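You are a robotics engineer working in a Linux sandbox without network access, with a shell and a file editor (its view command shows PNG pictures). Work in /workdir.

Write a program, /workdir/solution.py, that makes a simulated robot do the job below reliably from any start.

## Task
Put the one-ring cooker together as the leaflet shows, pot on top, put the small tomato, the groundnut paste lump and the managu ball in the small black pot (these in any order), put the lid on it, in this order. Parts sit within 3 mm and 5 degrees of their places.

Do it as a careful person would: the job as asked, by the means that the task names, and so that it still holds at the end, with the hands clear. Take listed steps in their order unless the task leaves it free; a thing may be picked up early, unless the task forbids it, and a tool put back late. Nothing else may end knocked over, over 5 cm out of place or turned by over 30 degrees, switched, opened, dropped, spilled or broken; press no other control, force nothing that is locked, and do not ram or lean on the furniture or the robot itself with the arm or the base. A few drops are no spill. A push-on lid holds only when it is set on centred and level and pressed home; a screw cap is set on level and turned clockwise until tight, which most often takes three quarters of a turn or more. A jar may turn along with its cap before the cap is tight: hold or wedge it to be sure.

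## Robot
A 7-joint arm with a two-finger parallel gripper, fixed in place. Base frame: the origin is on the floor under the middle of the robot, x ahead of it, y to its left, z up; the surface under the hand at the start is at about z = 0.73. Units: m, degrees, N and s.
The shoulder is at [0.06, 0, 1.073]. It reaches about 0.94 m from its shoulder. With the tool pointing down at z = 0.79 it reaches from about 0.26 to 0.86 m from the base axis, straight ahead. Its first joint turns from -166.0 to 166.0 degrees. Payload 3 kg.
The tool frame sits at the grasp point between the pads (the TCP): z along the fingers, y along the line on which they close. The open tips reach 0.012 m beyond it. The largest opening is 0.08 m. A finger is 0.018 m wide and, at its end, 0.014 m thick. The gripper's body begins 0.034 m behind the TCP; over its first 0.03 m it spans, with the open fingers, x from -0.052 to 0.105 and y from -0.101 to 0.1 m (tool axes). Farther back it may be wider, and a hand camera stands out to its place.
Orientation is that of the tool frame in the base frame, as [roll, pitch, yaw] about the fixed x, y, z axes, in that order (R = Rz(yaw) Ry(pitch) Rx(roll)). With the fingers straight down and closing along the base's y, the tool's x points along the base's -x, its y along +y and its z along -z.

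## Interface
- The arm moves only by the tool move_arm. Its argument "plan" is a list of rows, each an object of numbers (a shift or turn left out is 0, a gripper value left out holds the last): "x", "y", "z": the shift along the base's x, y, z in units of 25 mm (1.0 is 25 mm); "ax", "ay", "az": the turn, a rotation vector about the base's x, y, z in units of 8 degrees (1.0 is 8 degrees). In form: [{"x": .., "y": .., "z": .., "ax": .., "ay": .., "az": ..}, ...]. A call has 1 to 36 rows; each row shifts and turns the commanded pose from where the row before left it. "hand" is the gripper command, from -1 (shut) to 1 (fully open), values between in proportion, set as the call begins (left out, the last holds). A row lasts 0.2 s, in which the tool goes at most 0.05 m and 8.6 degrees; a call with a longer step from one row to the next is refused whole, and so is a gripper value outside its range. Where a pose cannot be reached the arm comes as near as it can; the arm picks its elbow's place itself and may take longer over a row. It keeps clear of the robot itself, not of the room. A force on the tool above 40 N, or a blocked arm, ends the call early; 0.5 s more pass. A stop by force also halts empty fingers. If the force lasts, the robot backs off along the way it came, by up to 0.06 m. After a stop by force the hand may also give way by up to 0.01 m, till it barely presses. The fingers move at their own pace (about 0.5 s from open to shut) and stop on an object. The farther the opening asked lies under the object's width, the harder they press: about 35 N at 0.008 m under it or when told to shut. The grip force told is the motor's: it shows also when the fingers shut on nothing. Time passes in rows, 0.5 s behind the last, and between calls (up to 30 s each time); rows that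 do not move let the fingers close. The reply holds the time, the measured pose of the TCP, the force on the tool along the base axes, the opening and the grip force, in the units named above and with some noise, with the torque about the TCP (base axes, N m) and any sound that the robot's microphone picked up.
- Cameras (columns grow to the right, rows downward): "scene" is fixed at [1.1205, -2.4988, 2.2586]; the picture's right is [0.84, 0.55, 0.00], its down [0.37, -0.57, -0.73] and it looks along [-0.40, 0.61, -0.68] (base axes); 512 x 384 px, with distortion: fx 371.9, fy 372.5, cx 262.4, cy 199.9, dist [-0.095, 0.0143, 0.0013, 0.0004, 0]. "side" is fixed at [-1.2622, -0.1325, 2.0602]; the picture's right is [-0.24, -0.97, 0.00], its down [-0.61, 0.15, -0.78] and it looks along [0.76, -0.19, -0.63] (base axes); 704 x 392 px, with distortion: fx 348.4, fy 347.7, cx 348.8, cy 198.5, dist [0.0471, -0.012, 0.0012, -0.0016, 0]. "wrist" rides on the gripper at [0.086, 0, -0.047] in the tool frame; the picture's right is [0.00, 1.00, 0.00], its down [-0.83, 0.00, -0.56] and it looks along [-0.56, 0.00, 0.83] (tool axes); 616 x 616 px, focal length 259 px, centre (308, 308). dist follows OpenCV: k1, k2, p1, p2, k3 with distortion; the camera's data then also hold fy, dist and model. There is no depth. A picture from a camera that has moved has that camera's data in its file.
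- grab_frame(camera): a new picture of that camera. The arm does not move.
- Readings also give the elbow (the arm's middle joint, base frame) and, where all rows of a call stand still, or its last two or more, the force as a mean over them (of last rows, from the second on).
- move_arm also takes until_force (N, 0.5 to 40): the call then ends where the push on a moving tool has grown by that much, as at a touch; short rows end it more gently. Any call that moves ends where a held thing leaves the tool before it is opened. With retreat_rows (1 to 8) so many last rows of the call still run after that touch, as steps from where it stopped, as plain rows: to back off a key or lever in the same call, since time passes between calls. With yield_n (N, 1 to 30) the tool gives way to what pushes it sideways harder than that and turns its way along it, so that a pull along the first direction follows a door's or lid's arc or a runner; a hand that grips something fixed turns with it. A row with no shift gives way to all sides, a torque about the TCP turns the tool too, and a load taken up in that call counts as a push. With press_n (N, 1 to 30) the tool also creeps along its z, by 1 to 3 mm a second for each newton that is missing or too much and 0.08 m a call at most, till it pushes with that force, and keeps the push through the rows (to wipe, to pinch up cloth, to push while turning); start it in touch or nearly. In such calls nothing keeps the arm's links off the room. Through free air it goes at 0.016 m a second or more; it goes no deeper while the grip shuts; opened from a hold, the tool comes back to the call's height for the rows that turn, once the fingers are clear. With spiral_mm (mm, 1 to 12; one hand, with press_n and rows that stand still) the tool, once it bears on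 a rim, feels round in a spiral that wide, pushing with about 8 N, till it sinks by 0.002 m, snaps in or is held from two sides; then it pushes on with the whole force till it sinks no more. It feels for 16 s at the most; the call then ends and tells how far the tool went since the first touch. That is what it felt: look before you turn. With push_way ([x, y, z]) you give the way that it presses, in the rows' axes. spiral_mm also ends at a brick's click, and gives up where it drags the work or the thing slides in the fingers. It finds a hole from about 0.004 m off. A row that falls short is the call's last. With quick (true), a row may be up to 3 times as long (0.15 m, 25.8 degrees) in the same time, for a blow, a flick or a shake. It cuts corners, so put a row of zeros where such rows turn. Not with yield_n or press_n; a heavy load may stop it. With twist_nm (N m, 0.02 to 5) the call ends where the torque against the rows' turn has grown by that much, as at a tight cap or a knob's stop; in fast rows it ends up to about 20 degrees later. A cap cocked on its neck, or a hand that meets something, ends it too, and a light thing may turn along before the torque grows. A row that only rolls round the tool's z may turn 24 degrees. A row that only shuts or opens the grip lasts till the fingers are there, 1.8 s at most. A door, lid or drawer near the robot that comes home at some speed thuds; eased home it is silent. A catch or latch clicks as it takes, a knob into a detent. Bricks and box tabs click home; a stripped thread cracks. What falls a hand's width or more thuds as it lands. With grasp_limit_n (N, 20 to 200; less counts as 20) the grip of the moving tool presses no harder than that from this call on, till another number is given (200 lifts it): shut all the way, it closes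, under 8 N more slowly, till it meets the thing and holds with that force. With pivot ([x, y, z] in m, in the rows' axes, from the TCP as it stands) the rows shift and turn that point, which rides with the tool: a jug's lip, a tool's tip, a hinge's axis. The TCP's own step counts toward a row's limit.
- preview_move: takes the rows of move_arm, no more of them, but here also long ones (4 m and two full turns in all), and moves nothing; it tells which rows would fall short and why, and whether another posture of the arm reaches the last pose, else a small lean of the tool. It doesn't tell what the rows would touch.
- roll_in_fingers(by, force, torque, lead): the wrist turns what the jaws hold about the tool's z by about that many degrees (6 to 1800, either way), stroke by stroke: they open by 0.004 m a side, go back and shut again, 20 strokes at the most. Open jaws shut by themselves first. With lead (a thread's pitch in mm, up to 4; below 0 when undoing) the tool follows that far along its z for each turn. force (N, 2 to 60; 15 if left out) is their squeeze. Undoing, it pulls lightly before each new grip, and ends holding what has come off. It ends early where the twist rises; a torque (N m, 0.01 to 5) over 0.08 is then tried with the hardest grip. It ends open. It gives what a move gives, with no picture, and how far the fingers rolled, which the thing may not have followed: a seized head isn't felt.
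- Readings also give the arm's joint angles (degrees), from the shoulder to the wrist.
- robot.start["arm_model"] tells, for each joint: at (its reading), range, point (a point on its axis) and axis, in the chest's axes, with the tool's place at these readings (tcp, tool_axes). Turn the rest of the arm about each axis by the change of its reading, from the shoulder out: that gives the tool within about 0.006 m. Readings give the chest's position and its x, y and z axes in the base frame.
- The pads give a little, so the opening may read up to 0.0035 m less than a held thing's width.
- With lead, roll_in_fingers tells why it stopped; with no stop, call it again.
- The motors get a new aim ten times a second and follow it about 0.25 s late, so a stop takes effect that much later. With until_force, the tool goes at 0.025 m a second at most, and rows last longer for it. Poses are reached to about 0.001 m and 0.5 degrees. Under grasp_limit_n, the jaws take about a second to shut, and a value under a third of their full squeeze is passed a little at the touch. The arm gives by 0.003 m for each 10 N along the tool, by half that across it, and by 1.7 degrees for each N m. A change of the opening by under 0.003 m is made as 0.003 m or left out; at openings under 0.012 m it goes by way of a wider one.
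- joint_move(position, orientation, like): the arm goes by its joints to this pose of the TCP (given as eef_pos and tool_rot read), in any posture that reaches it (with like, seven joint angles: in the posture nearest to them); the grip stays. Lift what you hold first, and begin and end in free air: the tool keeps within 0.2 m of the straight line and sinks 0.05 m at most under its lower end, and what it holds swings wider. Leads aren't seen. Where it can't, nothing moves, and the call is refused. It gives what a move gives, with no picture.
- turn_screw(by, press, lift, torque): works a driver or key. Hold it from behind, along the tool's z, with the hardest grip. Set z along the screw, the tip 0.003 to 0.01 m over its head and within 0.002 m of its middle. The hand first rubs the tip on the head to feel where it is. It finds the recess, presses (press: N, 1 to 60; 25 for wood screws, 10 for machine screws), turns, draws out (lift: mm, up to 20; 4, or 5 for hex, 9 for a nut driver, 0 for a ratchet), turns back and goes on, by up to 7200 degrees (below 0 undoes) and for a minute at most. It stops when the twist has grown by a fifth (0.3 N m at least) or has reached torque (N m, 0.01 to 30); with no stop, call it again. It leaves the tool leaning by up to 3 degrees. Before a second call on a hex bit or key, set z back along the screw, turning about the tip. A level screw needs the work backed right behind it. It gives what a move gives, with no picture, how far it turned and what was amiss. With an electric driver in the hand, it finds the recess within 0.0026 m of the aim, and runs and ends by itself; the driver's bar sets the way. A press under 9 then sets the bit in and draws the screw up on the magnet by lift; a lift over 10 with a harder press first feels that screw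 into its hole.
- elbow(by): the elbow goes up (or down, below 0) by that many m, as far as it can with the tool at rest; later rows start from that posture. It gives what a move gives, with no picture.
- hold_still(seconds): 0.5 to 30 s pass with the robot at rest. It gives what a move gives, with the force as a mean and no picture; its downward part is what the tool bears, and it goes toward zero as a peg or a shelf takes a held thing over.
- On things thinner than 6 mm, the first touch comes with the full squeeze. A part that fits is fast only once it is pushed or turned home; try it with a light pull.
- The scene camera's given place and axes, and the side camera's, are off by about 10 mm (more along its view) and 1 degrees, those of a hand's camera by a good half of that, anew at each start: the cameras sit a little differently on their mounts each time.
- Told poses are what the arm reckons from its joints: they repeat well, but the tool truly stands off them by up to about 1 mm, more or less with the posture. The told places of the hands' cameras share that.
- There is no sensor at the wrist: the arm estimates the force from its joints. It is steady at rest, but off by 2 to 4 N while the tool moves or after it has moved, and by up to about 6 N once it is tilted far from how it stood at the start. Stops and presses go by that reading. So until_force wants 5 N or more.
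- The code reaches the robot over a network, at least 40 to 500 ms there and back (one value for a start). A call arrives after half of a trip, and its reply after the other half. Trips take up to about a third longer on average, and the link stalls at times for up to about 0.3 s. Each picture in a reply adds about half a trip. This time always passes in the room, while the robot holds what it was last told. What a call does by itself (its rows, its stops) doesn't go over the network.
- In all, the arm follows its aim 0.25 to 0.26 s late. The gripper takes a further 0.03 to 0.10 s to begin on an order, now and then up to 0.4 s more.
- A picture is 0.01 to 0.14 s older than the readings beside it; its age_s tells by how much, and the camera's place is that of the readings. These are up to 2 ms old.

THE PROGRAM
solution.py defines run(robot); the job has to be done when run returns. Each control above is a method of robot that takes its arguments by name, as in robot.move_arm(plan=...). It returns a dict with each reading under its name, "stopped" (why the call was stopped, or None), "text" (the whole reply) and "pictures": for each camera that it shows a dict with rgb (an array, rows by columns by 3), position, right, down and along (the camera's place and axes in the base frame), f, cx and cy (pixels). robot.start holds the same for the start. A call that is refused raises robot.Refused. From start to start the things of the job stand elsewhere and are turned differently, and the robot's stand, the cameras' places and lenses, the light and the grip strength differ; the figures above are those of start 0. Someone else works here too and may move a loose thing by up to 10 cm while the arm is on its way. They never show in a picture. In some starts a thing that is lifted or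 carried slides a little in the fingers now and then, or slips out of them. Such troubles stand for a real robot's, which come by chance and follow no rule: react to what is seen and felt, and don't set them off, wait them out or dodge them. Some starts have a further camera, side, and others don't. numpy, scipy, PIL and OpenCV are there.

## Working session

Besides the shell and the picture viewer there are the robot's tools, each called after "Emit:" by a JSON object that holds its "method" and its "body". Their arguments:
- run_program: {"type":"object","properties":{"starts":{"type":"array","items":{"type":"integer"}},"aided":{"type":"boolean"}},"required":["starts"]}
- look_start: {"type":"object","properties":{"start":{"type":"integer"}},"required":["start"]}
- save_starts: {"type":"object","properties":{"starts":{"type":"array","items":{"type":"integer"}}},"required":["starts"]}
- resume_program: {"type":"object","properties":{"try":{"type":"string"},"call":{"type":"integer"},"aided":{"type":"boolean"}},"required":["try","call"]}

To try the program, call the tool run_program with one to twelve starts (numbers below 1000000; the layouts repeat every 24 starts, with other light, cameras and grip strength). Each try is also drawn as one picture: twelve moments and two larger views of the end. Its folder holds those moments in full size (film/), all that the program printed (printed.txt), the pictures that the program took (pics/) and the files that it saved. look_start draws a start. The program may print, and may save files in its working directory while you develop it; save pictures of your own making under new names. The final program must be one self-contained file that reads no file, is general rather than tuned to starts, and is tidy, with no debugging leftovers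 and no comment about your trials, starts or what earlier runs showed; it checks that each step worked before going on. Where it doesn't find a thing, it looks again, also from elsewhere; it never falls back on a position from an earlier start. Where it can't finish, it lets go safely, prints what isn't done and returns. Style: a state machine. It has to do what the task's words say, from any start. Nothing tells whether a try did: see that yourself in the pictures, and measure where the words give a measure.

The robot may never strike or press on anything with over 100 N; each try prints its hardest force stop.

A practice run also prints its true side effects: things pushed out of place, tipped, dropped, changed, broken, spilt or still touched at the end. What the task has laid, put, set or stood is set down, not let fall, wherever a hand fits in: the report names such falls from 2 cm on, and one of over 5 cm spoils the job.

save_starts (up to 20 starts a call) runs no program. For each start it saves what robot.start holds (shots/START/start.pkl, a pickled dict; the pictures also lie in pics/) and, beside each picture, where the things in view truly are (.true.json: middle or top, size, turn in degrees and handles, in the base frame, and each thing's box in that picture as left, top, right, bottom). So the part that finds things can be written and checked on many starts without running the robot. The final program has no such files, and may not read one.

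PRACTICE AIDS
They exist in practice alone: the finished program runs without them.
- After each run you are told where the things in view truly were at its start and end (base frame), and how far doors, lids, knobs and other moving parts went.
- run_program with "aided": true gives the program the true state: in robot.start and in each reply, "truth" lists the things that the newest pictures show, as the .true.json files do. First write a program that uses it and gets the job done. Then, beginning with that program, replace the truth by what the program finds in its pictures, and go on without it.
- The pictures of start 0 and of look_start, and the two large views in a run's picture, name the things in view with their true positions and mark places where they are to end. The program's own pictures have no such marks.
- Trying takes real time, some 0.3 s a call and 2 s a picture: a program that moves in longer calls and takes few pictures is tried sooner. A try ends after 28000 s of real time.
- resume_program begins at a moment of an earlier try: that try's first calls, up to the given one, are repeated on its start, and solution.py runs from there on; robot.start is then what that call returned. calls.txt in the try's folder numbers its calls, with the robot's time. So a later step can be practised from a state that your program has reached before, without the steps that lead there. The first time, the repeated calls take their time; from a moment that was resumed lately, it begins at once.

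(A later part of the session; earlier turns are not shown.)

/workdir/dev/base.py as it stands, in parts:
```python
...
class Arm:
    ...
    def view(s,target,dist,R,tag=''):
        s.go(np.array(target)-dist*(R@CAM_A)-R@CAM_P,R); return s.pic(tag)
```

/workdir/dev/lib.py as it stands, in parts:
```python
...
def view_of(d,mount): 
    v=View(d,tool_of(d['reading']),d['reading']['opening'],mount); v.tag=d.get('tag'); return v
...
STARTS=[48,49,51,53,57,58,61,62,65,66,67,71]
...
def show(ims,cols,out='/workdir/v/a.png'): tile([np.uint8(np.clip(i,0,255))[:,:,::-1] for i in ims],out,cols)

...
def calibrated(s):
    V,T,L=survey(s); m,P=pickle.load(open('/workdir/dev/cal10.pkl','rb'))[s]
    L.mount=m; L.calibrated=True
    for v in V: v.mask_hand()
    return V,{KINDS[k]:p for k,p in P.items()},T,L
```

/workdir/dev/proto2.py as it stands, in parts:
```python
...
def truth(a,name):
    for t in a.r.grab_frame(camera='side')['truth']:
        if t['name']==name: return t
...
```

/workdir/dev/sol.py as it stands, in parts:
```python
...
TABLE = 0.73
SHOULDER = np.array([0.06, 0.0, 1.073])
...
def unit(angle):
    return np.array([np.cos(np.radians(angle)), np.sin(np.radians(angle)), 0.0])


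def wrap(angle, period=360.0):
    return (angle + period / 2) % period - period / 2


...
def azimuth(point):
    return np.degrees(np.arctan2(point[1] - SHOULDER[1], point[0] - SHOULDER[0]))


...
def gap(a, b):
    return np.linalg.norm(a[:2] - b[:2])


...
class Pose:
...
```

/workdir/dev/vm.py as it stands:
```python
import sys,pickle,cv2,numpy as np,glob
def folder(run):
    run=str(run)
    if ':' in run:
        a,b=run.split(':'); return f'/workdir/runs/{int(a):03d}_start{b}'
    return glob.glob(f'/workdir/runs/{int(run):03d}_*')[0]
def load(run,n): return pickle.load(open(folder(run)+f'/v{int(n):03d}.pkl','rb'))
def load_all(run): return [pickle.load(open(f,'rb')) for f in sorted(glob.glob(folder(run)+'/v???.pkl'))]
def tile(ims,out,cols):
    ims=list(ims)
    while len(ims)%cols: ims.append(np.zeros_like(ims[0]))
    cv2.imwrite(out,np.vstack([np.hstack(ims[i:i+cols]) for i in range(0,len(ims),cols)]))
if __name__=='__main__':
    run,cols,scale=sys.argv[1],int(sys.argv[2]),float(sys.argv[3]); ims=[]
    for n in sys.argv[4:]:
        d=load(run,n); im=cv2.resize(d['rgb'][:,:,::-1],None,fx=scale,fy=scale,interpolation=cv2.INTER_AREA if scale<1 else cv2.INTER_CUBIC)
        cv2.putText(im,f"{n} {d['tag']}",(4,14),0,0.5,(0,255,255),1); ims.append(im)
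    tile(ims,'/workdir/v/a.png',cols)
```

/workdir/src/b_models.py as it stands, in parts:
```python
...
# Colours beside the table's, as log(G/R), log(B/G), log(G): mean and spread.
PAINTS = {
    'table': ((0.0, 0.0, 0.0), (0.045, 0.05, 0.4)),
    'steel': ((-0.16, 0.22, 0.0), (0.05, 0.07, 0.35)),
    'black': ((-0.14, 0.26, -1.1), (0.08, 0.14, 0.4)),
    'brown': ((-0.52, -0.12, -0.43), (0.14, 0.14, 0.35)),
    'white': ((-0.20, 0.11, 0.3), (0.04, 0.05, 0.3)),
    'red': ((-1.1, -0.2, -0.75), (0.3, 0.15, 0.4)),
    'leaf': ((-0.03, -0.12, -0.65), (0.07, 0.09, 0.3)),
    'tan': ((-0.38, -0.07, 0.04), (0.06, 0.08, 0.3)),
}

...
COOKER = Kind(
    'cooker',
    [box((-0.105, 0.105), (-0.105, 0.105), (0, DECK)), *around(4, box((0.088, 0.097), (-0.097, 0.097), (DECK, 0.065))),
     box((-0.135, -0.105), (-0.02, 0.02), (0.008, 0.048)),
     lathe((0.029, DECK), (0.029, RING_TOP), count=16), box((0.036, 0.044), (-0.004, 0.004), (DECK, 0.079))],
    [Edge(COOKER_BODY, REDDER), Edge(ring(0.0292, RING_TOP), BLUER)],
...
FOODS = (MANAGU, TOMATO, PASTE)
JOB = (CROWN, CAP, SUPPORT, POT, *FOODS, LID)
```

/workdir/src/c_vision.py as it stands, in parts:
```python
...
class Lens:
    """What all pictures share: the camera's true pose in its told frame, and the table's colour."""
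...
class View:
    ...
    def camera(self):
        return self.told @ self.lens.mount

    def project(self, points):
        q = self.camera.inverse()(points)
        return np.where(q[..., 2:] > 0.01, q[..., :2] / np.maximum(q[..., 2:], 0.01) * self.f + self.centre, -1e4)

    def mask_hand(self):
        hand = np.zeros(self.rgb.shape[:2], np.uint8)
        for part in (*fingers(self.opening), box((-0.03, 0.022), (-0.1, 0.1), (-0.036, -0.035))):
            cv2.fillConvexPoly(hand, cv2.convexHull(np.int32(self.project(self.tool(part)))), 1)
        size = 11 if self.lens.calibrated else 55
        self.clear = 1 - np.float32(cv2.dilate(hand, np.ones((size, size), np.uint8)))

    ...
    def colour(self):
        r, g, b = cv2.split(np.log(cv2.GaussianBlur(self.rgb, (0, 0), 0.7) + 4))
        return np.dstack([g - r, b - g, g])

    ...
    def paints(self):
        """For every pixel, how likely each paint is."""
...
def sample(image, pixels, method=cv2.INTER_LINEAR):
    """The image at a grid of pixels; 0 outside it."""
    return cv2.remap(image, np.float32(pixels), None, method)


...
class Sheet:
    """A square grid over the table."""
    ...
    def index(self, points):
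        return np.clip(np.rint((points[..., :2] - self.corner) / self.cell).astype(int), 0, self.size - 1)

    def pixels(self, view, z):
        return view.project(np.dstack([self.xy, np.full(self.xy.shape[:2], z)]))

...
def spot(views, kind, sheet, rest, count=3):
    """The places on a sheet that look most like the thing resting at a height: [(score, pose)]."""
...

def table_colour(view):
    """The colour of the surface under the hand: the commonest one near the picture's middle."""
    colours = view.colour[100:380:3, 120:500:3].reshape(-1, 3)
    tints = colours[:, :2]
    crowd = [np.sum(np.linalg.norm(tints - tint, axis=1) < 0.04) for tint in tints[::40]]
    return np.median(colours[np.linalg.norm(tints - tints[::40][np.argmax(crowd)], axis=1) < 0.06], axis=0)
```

```bash
cd /workdir && python3 - <<'EOF'
s=open('src/c_vision.py').read()
s=s[:s.index('def table_colour')]+'''def table_colour(views):
    """The colour of the green table top, or None if the pictures show too little of it."""
    colours = np.vstack([view.colour[::4, ::4].reshape(-1, 3) for view in views])
    green = colours[(colours[:, 0] > 0.08) & (colours[:, 1] < 0.08) & (colours[:, 2] > 3.5)]
    return np.median(green, axis=0) if len(green) > 1500 else None

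'''
open('src/c_vision.py','w').write(s)
s=open('src/b_models.py').read()
a=s.index("PAINTS = {"); b=s.index("}",a)
s=s[:a]+'''PAINTS = {
    'table': ((-0.01, 0.01, 0.0), (0.04, 0.04, 0.35)),
    'steel': ((-0.17, 0.22, 0.1), (0.035, 0.045, 0.3)),
    'black': ((-0.12, 0.25, -1.15), (0.08, 0.13, 0.4)),
    'brown': ((-0.54, -0.13, -0.5), (0.08, 0.11, 0.3)),
    'white': ((-0.20, 0.11, 0.3), (0.035, 0.04, 0.3)),
    'red': ((-1.05, -0.23, -0.7), (0.22, 0.15, 0.3)),
    'leaf': ((-0.04, -0.12, -0.6), (0.06, 0.09, 0.25)),
    'tan': ((-0.38, -0.07, 0.08), (0.04, 0.05, 0.25)),
'''+s[b:]
open('src/b_models.py','w').write(s)
EOF
cd dev && cat > t_spot.py <<'EOF'
from lib import *
for s in STARTS:
    V,P,T,L=calibrated(s); m=L.mount; L.mount=Pose(np.zeros(3)); L.calibrated=False
    for v in V: v.mask_hand()
    L.table=table_colour(V[:1]); o=[]
    for v in V:
        if v.tag!='find': continue
        t=time.time(); f=spot([v],COOKER,Sheet(SHOULDER+0.55*unit(azimuth(v.tool.p)),0.6,0.005),TABLE,2)
        o.append(' '.join(f"{sc:.2f}@{gap(p.p,T[COOKER].p)*1000:.0f}/{wrap(p.yaw-T[COOKER].yaw,90):.0f}" for sc,p in f))
    print(s,np.round(L.table,2),' | '.join(o),round(time.time()-t,2))
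    W=[v for v in V if v.tag in('near','far')]; sh=Sheet(T[COOKER].p-0.1*unit(T[COOKER].yaw),0.6,0.003); t=time.time(); o=[]
    for k in (COOKER,*JOB):
        f=spot(W,k,sh,TABLE+(0.008 if k in FOODS else 0),2)
        o.append(k.name[-5:]+' '+' '.join(f"{sc:.2f}@{gap(p.p,T[k].p)*1000:.0f}"+(f"/{wrap(p.yaw-T[k].yaw,k.period):.0f}" if k.period else '') for sc,p in f))
    print('   ',' | '.join(o),round(time.time()-t,1))
EOF
python3 t_spot.py
```

```text
48 [ 0.19 -0.08  4.83] 0.74@7/-1 0.37@64/-1 | 0.40@16/-1 0.27@802/11 | 0.70@10/-1 0.16@127/-1 | 0.23@1255/-33 0.21@1283/45 0.58
    ooker 0.53@9/-1 0.17@689/23 | crown 0.85@7 0.70@320 | r cap 0.74@4 0.52@614 | pport 0.20@7/1 0.11@528/33 | pot 0.28@7/0 0.20@520/68 |  ball 0.78@7 0.57@435 | omato 0.81@7 0.76@766 | paste 0.92@5 0.84@768 | lid 0.55@7 0.14@744 6.2
49 [0.17 0.01 4.84] 0.66@14/-1 0.27@833/-29 | 0.34@26/-1 0.29@1009/15 | 0.31@1275/-45 0.24@1477/-1 | 0.65@9/-1 0.14@415/23 0.6
    ooker 0.43@9/3 0.18@659/7 | crown 0.61@3 0.50@336 | r cap 0.74@476 0.67@708 | pport 0.33@5/0 0.10@589/-4 | pot 0.37@4/-2 0.22@453/-34 |  ball 0.71@2 0.30@569 | omato 0.80@9 0.74@841 | paste 0.93@1 0.80@756 | lid 0.71@1 0.13@745 6.3
51 [ 0.18 -0.04  4.79] 0.43@4/-2 0.13@100/-6 0.61
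    ooker 0.28@3/4 0.24@807/4 | crown 0.61@2 0.60@303 | r cap 0.79@4 0.40@331 | pport 0.28@2/0 0.11@752/-12 | pot 0.34@3/1 0.20@406/21 |  ball 0.83@3 0.48@391 | omato 0.87@6 0.62@706 | paste 0.96@8 0.65@749 | lid 0.63@1 0.13@369 6.4
53 [ 0.19 -0.04  4.88] 0.70@6/4 0.20@597/16 | 0.68@7/0 0.16@125/0 | 0.29@1057/12 0.25@18/0 | 0.41@10/0 0.29@803/0 0.6
    ooker 0.49@4/0 0.21@711/16 | crown 0.57@266 0.55@4 | r cap 0.90@1 0.72@312 | pport 0.53@3/0 0.13@476/12 | pot 0.29@3/3 0.22@468/7 |  ball 0.82@7 0.40@787 | omato 0.80@6 0.46@709 | paste 0.95@2 0.57@575 | lid 0.85@1 0.15@344 6.0
57 [ 0.18 -0.02  5.01] 0.67@15/-2 0.25@850/-2 | 0.69@15/0 0.14@420/28 0.58
    ooker 0.47@10/0 0.27@804/4 | crown 0.77@9 0.58@363 | r cap 0.78@3 0.52@376 | pport 0.22@8/1 0.12@871/-5 | pot 0.37@9/-1 0.26@171/-57 |  ball 0.75@5 0.33@579 | omato 0.79@6 0.40@598 | paste 0.82@6 0.51@419 | lid 0.66@6 0.14@344 5.6
58 [ 0.13 -0.09  4.79] 0.62@11/-1 0.21@640/7 | 0.28@1041/19 0.22@1078/15 | 0.32@1322/-45 0.23@1367/-45 | 0.60@9/3 0.14@136/7 0.55
    ooker 0.32@5/3 0.19@668/3 | crown 0.54@4 0.46@309 | r cap 0.84@5 0.74@647 | pport 0.19@10/-1 0.11@998/19 | pot 0.21@4/2 0.20@233/-6 |  ball 0.70@7 0.35@580 | omato 0.76@12 0.70@814 | paste 0.80@5 0.80@760 | lid 0.66@6 0.16@258 5.7
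61 [ 0.15 -0.01  4.66] 0.65@12/-2 0.31@858/12 | 0.78@10/-2 0.31@590/0 | 0.69@13/0 0.29@890/12 | 0.24@1071/16 0.23@1026/12 0.58
    ooker 0.38@12/0 0.18@628/-2 | crown 0.64@10 0.46@378 | r cap 0.89@12 0.59@624 | pport 0.13@11/0 0.11@514/-20 | pot 0.49@4/1 0.21@282/-7 |  ball 0.70@2 0.34@139 | omato 0.85@12 0.49@779 | paste 0.85@2 0.66@709 | lid 0.45@11 0.12@731 6.0
62 [ 0.2  -0.04  4.85] 0.30@832/24 0.28@930/4 | 0.70@11/4 0.16@105/-6 0.58
    ooker 0.41@8/-2 0.23@763/0 | crown 0.57@790 0.57@372 | r cap 0.78@10 0.56@411 | pport 0.15@8/-1 0.11@519/25 | pot 0.23@14/-1 0.19@508/-73 |  ball 0.72@7 0.32@407 | omato 0.81@8 0.43@709 | paste 0.84@9 0.70@706 | lid 0.82@14 0.16@328 5.9
65 [ 0.17 -0.04  4.9 ] 0.76@3/-2 0.30@810/4 | 0.75@6/-2 0.15@127/-6 0.58
    ooker 0.38@5/0 0.23@673/-10 | crown 0.52@6 0.48@254 | r cap 0.79@5 0.71@560 | pport 0.15@9/0 0.11@665/-6 | pot 0.32@9/3 0.24@180/31 |  ball 0.78@3 0.32@490 | omato 0.84@7 0.45@591 | paste 0.83@7 0.56@532 | lid 0.63@4 0.17@699 5.8
66 [ 0.17 -0.04  4.83] 0.61@21/-1 0.34@54/3 | 0.63@23/-1 0.30@705/11 | 0.69@19/-1 0.16@121/-1 | 0.29@1208/3 0.22@1226/7 0.55
    ooker 0.36@14/-1 0.28@680/-1 | crown 0.50@432 0.44@12 | r cap 0.69@10 0.59@345 | pport 0.23@8/0 0.11@488/-20 | pot 0.27@11/2 0.22@503/-18 |  ball 0.82@12 0.35@800 | omato 0.76@12 0.74@760 | paste 0.95@5 0.55@426 | lid 0.54@8 0.11@313 5.5
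67 [ 0.13 -0.09  4.89] 0.60@17/-1 0.23@68/23 | 0.45@28/-5 0.30@795/3 | 0.64@12/-1 0.16@132/-1 | 0.25@943/-29 0.24@1274/45 0.53
    ooker 0.44@5/3 0.18@650/-5 | crown 0.46@319 0.44@7 | r cap 0.61@3 0.54@280 | pport 0.14@8/2 0.11@996/-22 | pot 0.33@3/0 0.22@466/-8 |  ball 0.74@5 0.53@628 | omato 0.84@7 0.72@704 | paste 0.90@10 0.76@896 | lid 0.76@4 0.17@514 5.6
71 [ 0.16 -0.11  4.9 ] 0.68@11/3 0.25@72/-5 | 0.48@20/-1 0.30@797/11 | 0.70@8/-1 0.16@132/-1 | 0.25@1259/-33 0.23@1264/7 0.53
    ooker 0.46@2/3 0.15@687/23 | crown 0.72@5 0.62@431 | r cap 0.88@7 0.52@647 | pport 0.16@4/1 0.12@588/25 | pot 0.33@7/-1 0.21@530/-77 |  ball 0.82@1 0.36@187 | omato 0.87@10 0.74@932 | paste 0.96@7 0.70@826 | lid 0.52@7 0.12@770 5.4
```

```bash
cd /workdir/dev && python3 - <<'EOF'
from lib import *
ims=[]
for s in (48,53,61,62,66,67):
    V,P,T,L=calibrated(s); J=json.load(open(folder(f'10:{s}')+'/truth.json'))
    for name in ('burner crown','upper burr','little burner cap','lower burr'):
        t=J[name]; c=np.array([*t['centre'][:2],t['foot_top_z'][1]])
        sc=[]
        for v in V:
            d=v.camera.p-c; px=v.project(c[None])
            sc.append(sample(v.clear,px[None])[0,0]*(d[2]/np.linalg.norm(d))**2/np.linalg.norm(d))
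        for i in np.argsort(sc)[::-1][:3]:
            sh=Sheet(c,0.04,0.0005); ims.append(255*(sample(V[i].rgb,sh.pixels(V[i],c[2]),cv2.INTER_CUBIC).clip(0,255)/255)**0.8)
show([i[:150,:150] for i in ims],12)
EOF
```

```text
Traceback (most recent call last):
  File "<stdin>", line 6, in <module>
KeyError: 'lower burr'
```

View /workdir/v/a.png

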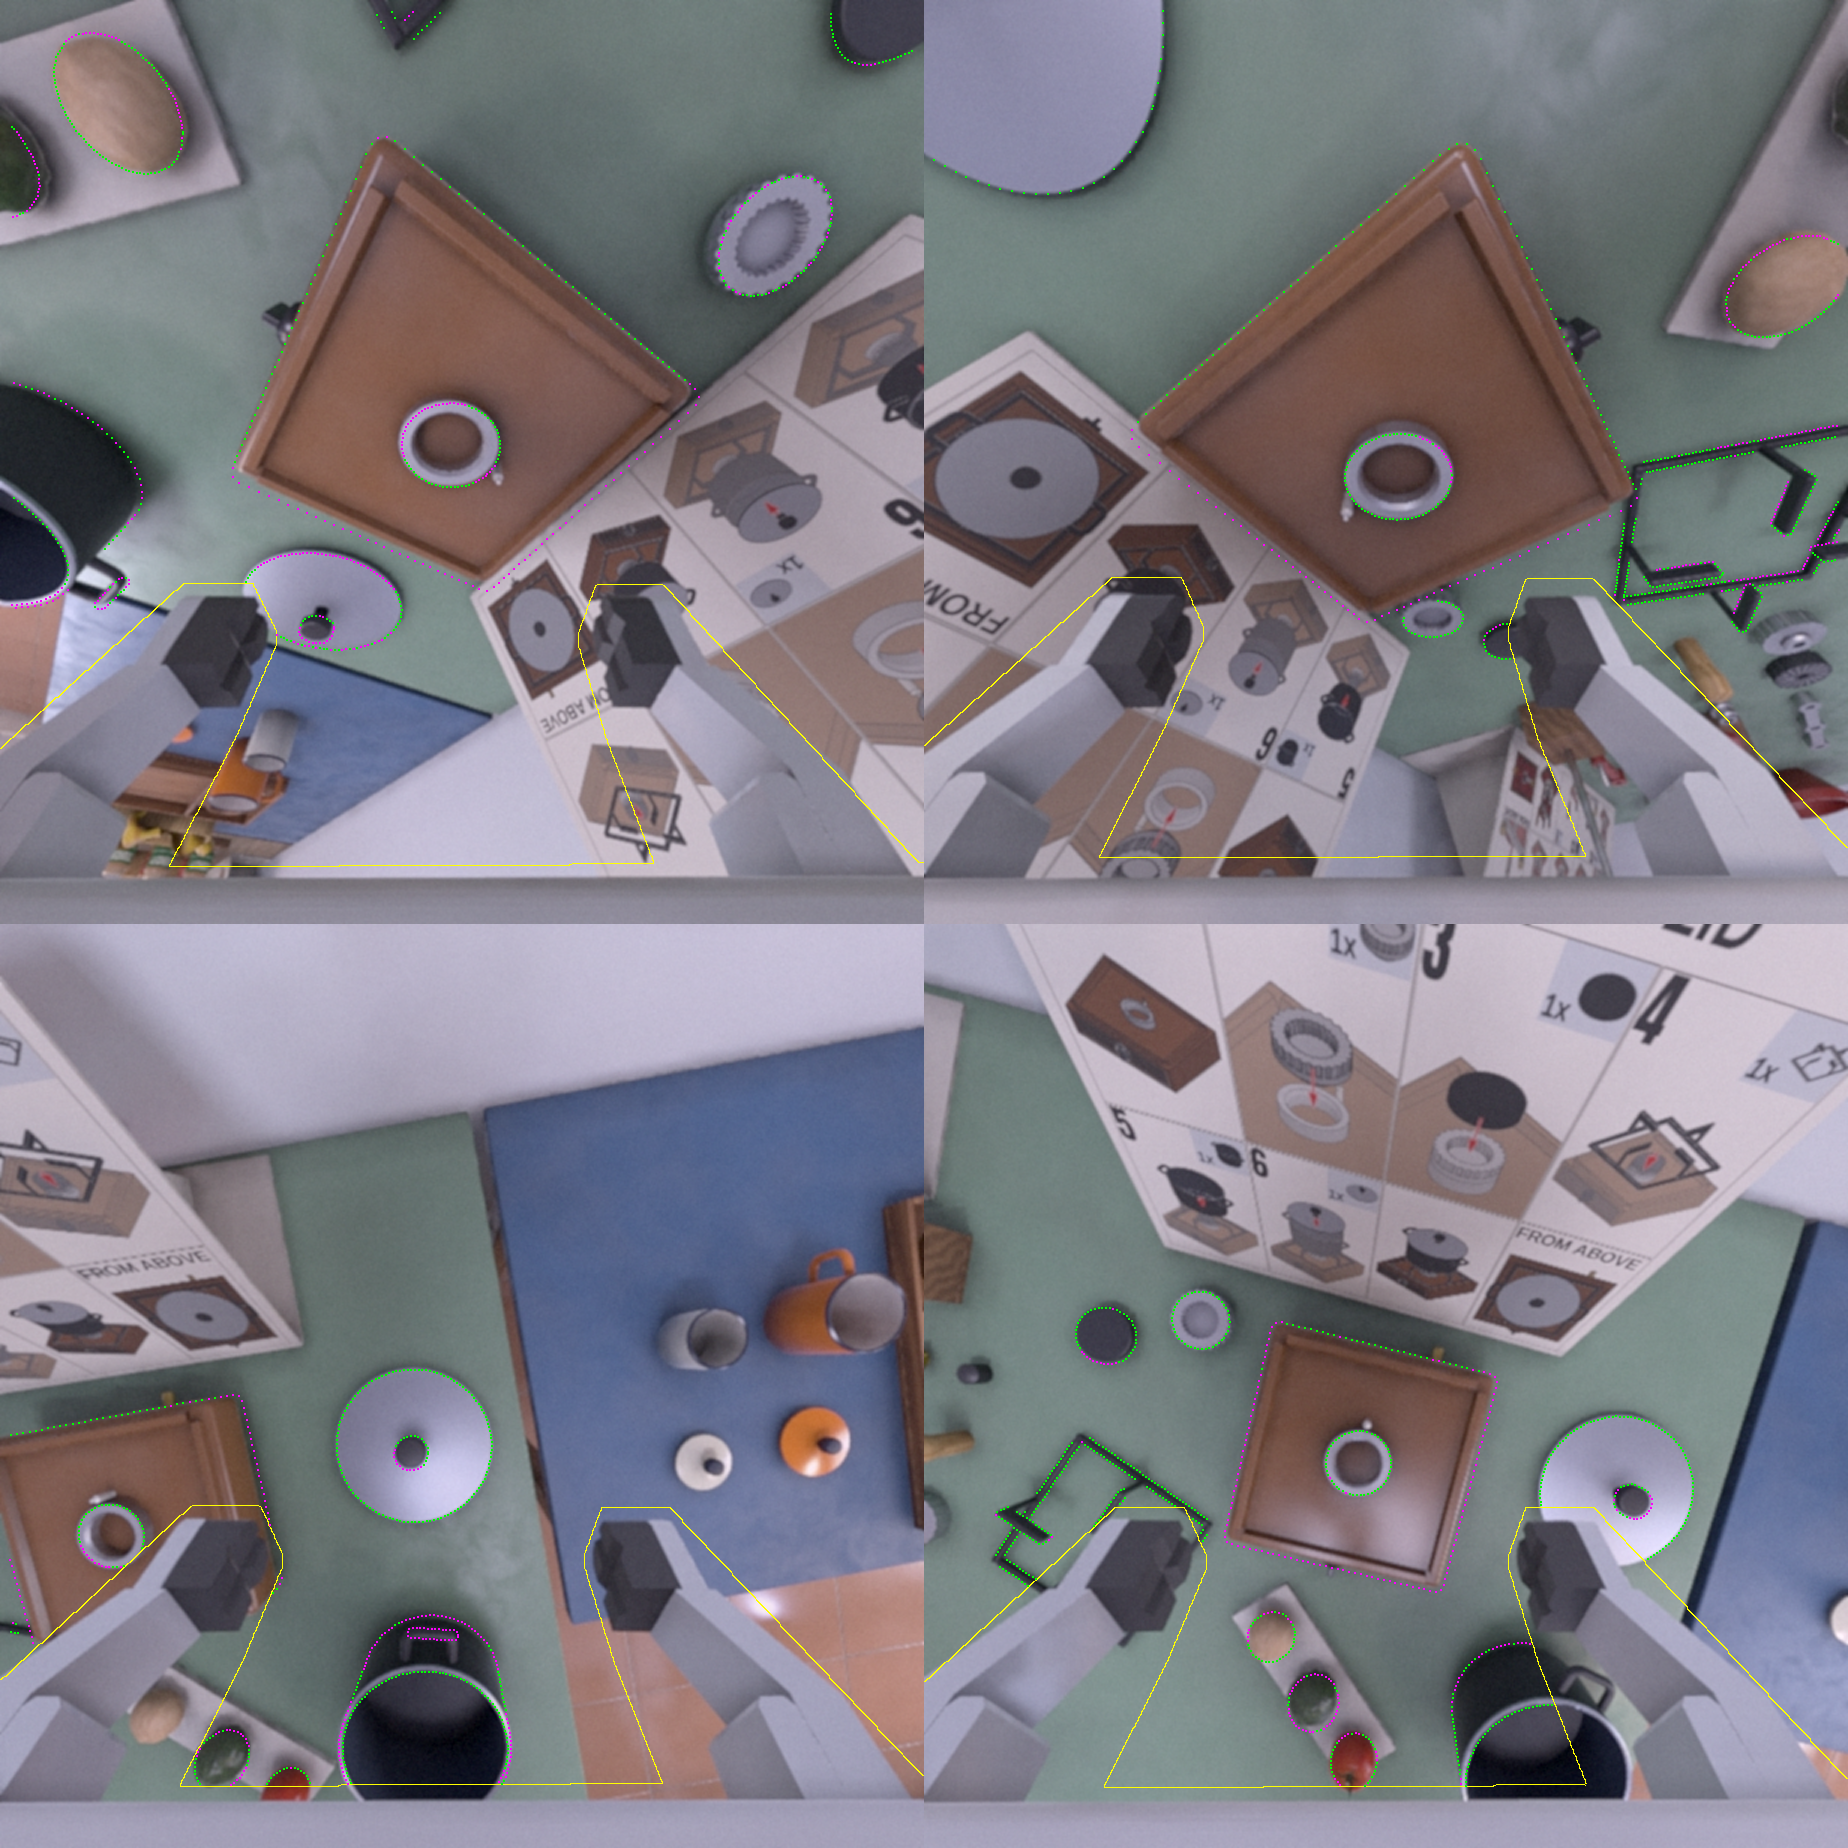

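```bash
cd /workdir/dev && python3 - <<'EOF'
from lib import *
ims=[]
for s in STARTS:
    V,P,T,L=calibrated(s); J=json.load(open(folder(f'10:{s}')+'/truth.json'))
    if 'lower burr' not in J or len(ims)>=72: continue
    for name in ('burner crown','upper burr','little burner cap','lower burr'):
        t=J[name]; c=np.array([*t['centre'][:2],t['foot_top_z'][1]])
        sc=[]
        for v in V:
            d=v.camera.p-c; px=v.project(c[None])
            sc.append(sample(v.clear,px[None])[0,0]*(d[2]/np.linalg.norm(d))**2/np.linalg.norm(d))
        for i in np.argsort(sc)[::-1][:3]:
            sh=Sheet(c,0.036,0.0006); ims.append(255*(sample(V[i].rgb,sh.pixels(V[i],c[2]),cv2.INTER_CUBIC).clip(0,255)/255)**0.8)
show(ims,12,'/workdir/v/b.png')
EOF
```

```text
(no output)
```

View /workdir/v/b.png

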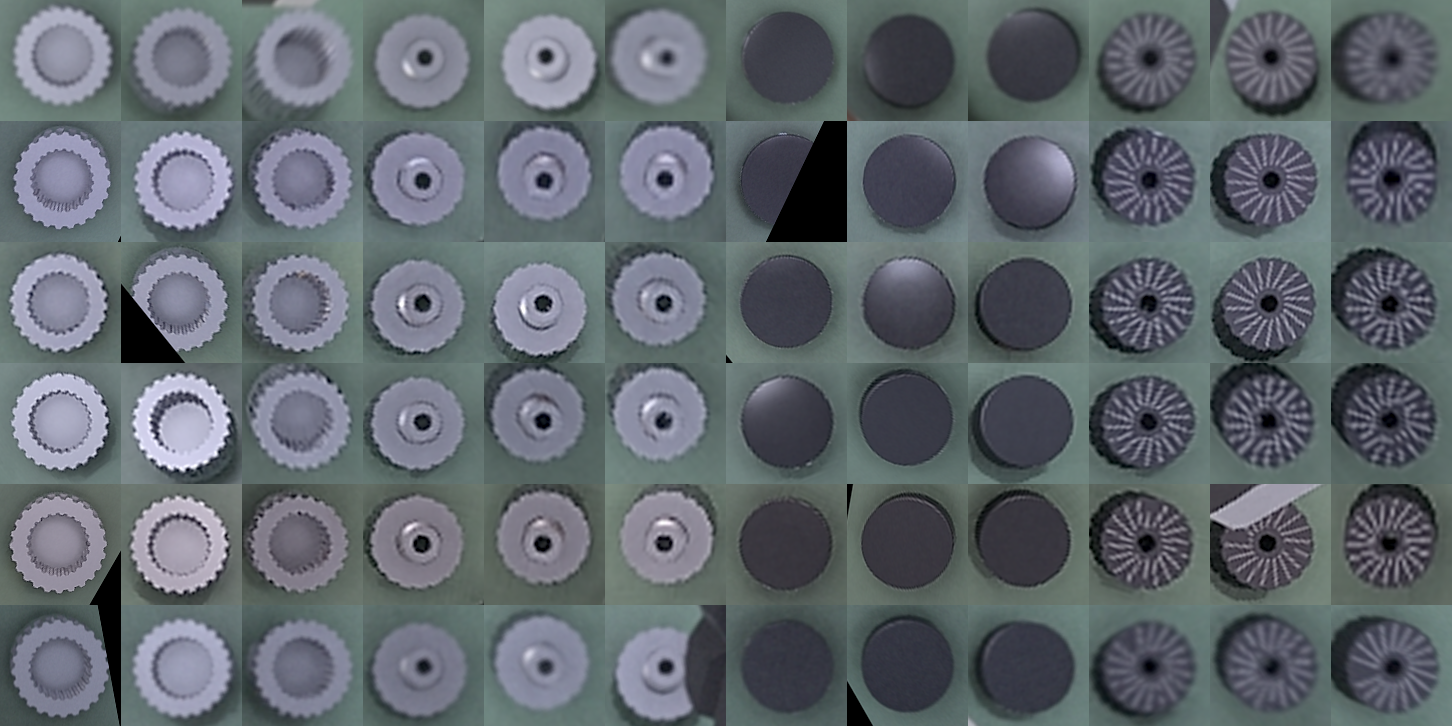

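```bash
cd /workdir && cat >> dev/lib.py <<'EOF'
COL={'table':(0,120,0),'steel':(120,160,255),'black':(40,40,40),'brown':(140,70,0),'white':(255,255,255),'red':(255,0,0),'leaf':(0,255,0),'tan':(255,200,0)}
def classes(v):
    im=sum(v.paints[k][...,None]*np.array(c) for k,c in COL.items()); return im+(1-sum(v.paints.values()))[...,None]*np.array([160,0,160])
EOF
cd dev && python3 - <<'EOF'
from lib import *
ims=[]
L=Lens(); W=[view_of(d,L) for d in load_all(7)]; L.table=table_colour(W[:1]+W[12:13])
for i in (25,32,36,38): ims+= [W[i-1].rgb,classes(W[i-1])]
for s,i in ((48,5),(67,-5)):
    V,P,T,L=calibrated(s); L.table=table_colour(V[:1]); ims+=[V[i].rgb,classes(V[i])]
show([cv2.resize(np.float32(i),None,fx=.7,fy=.7,interpolation=cv2.INTER_AREA) for i in ims],4)
EOF
```

```text
(no output)
```

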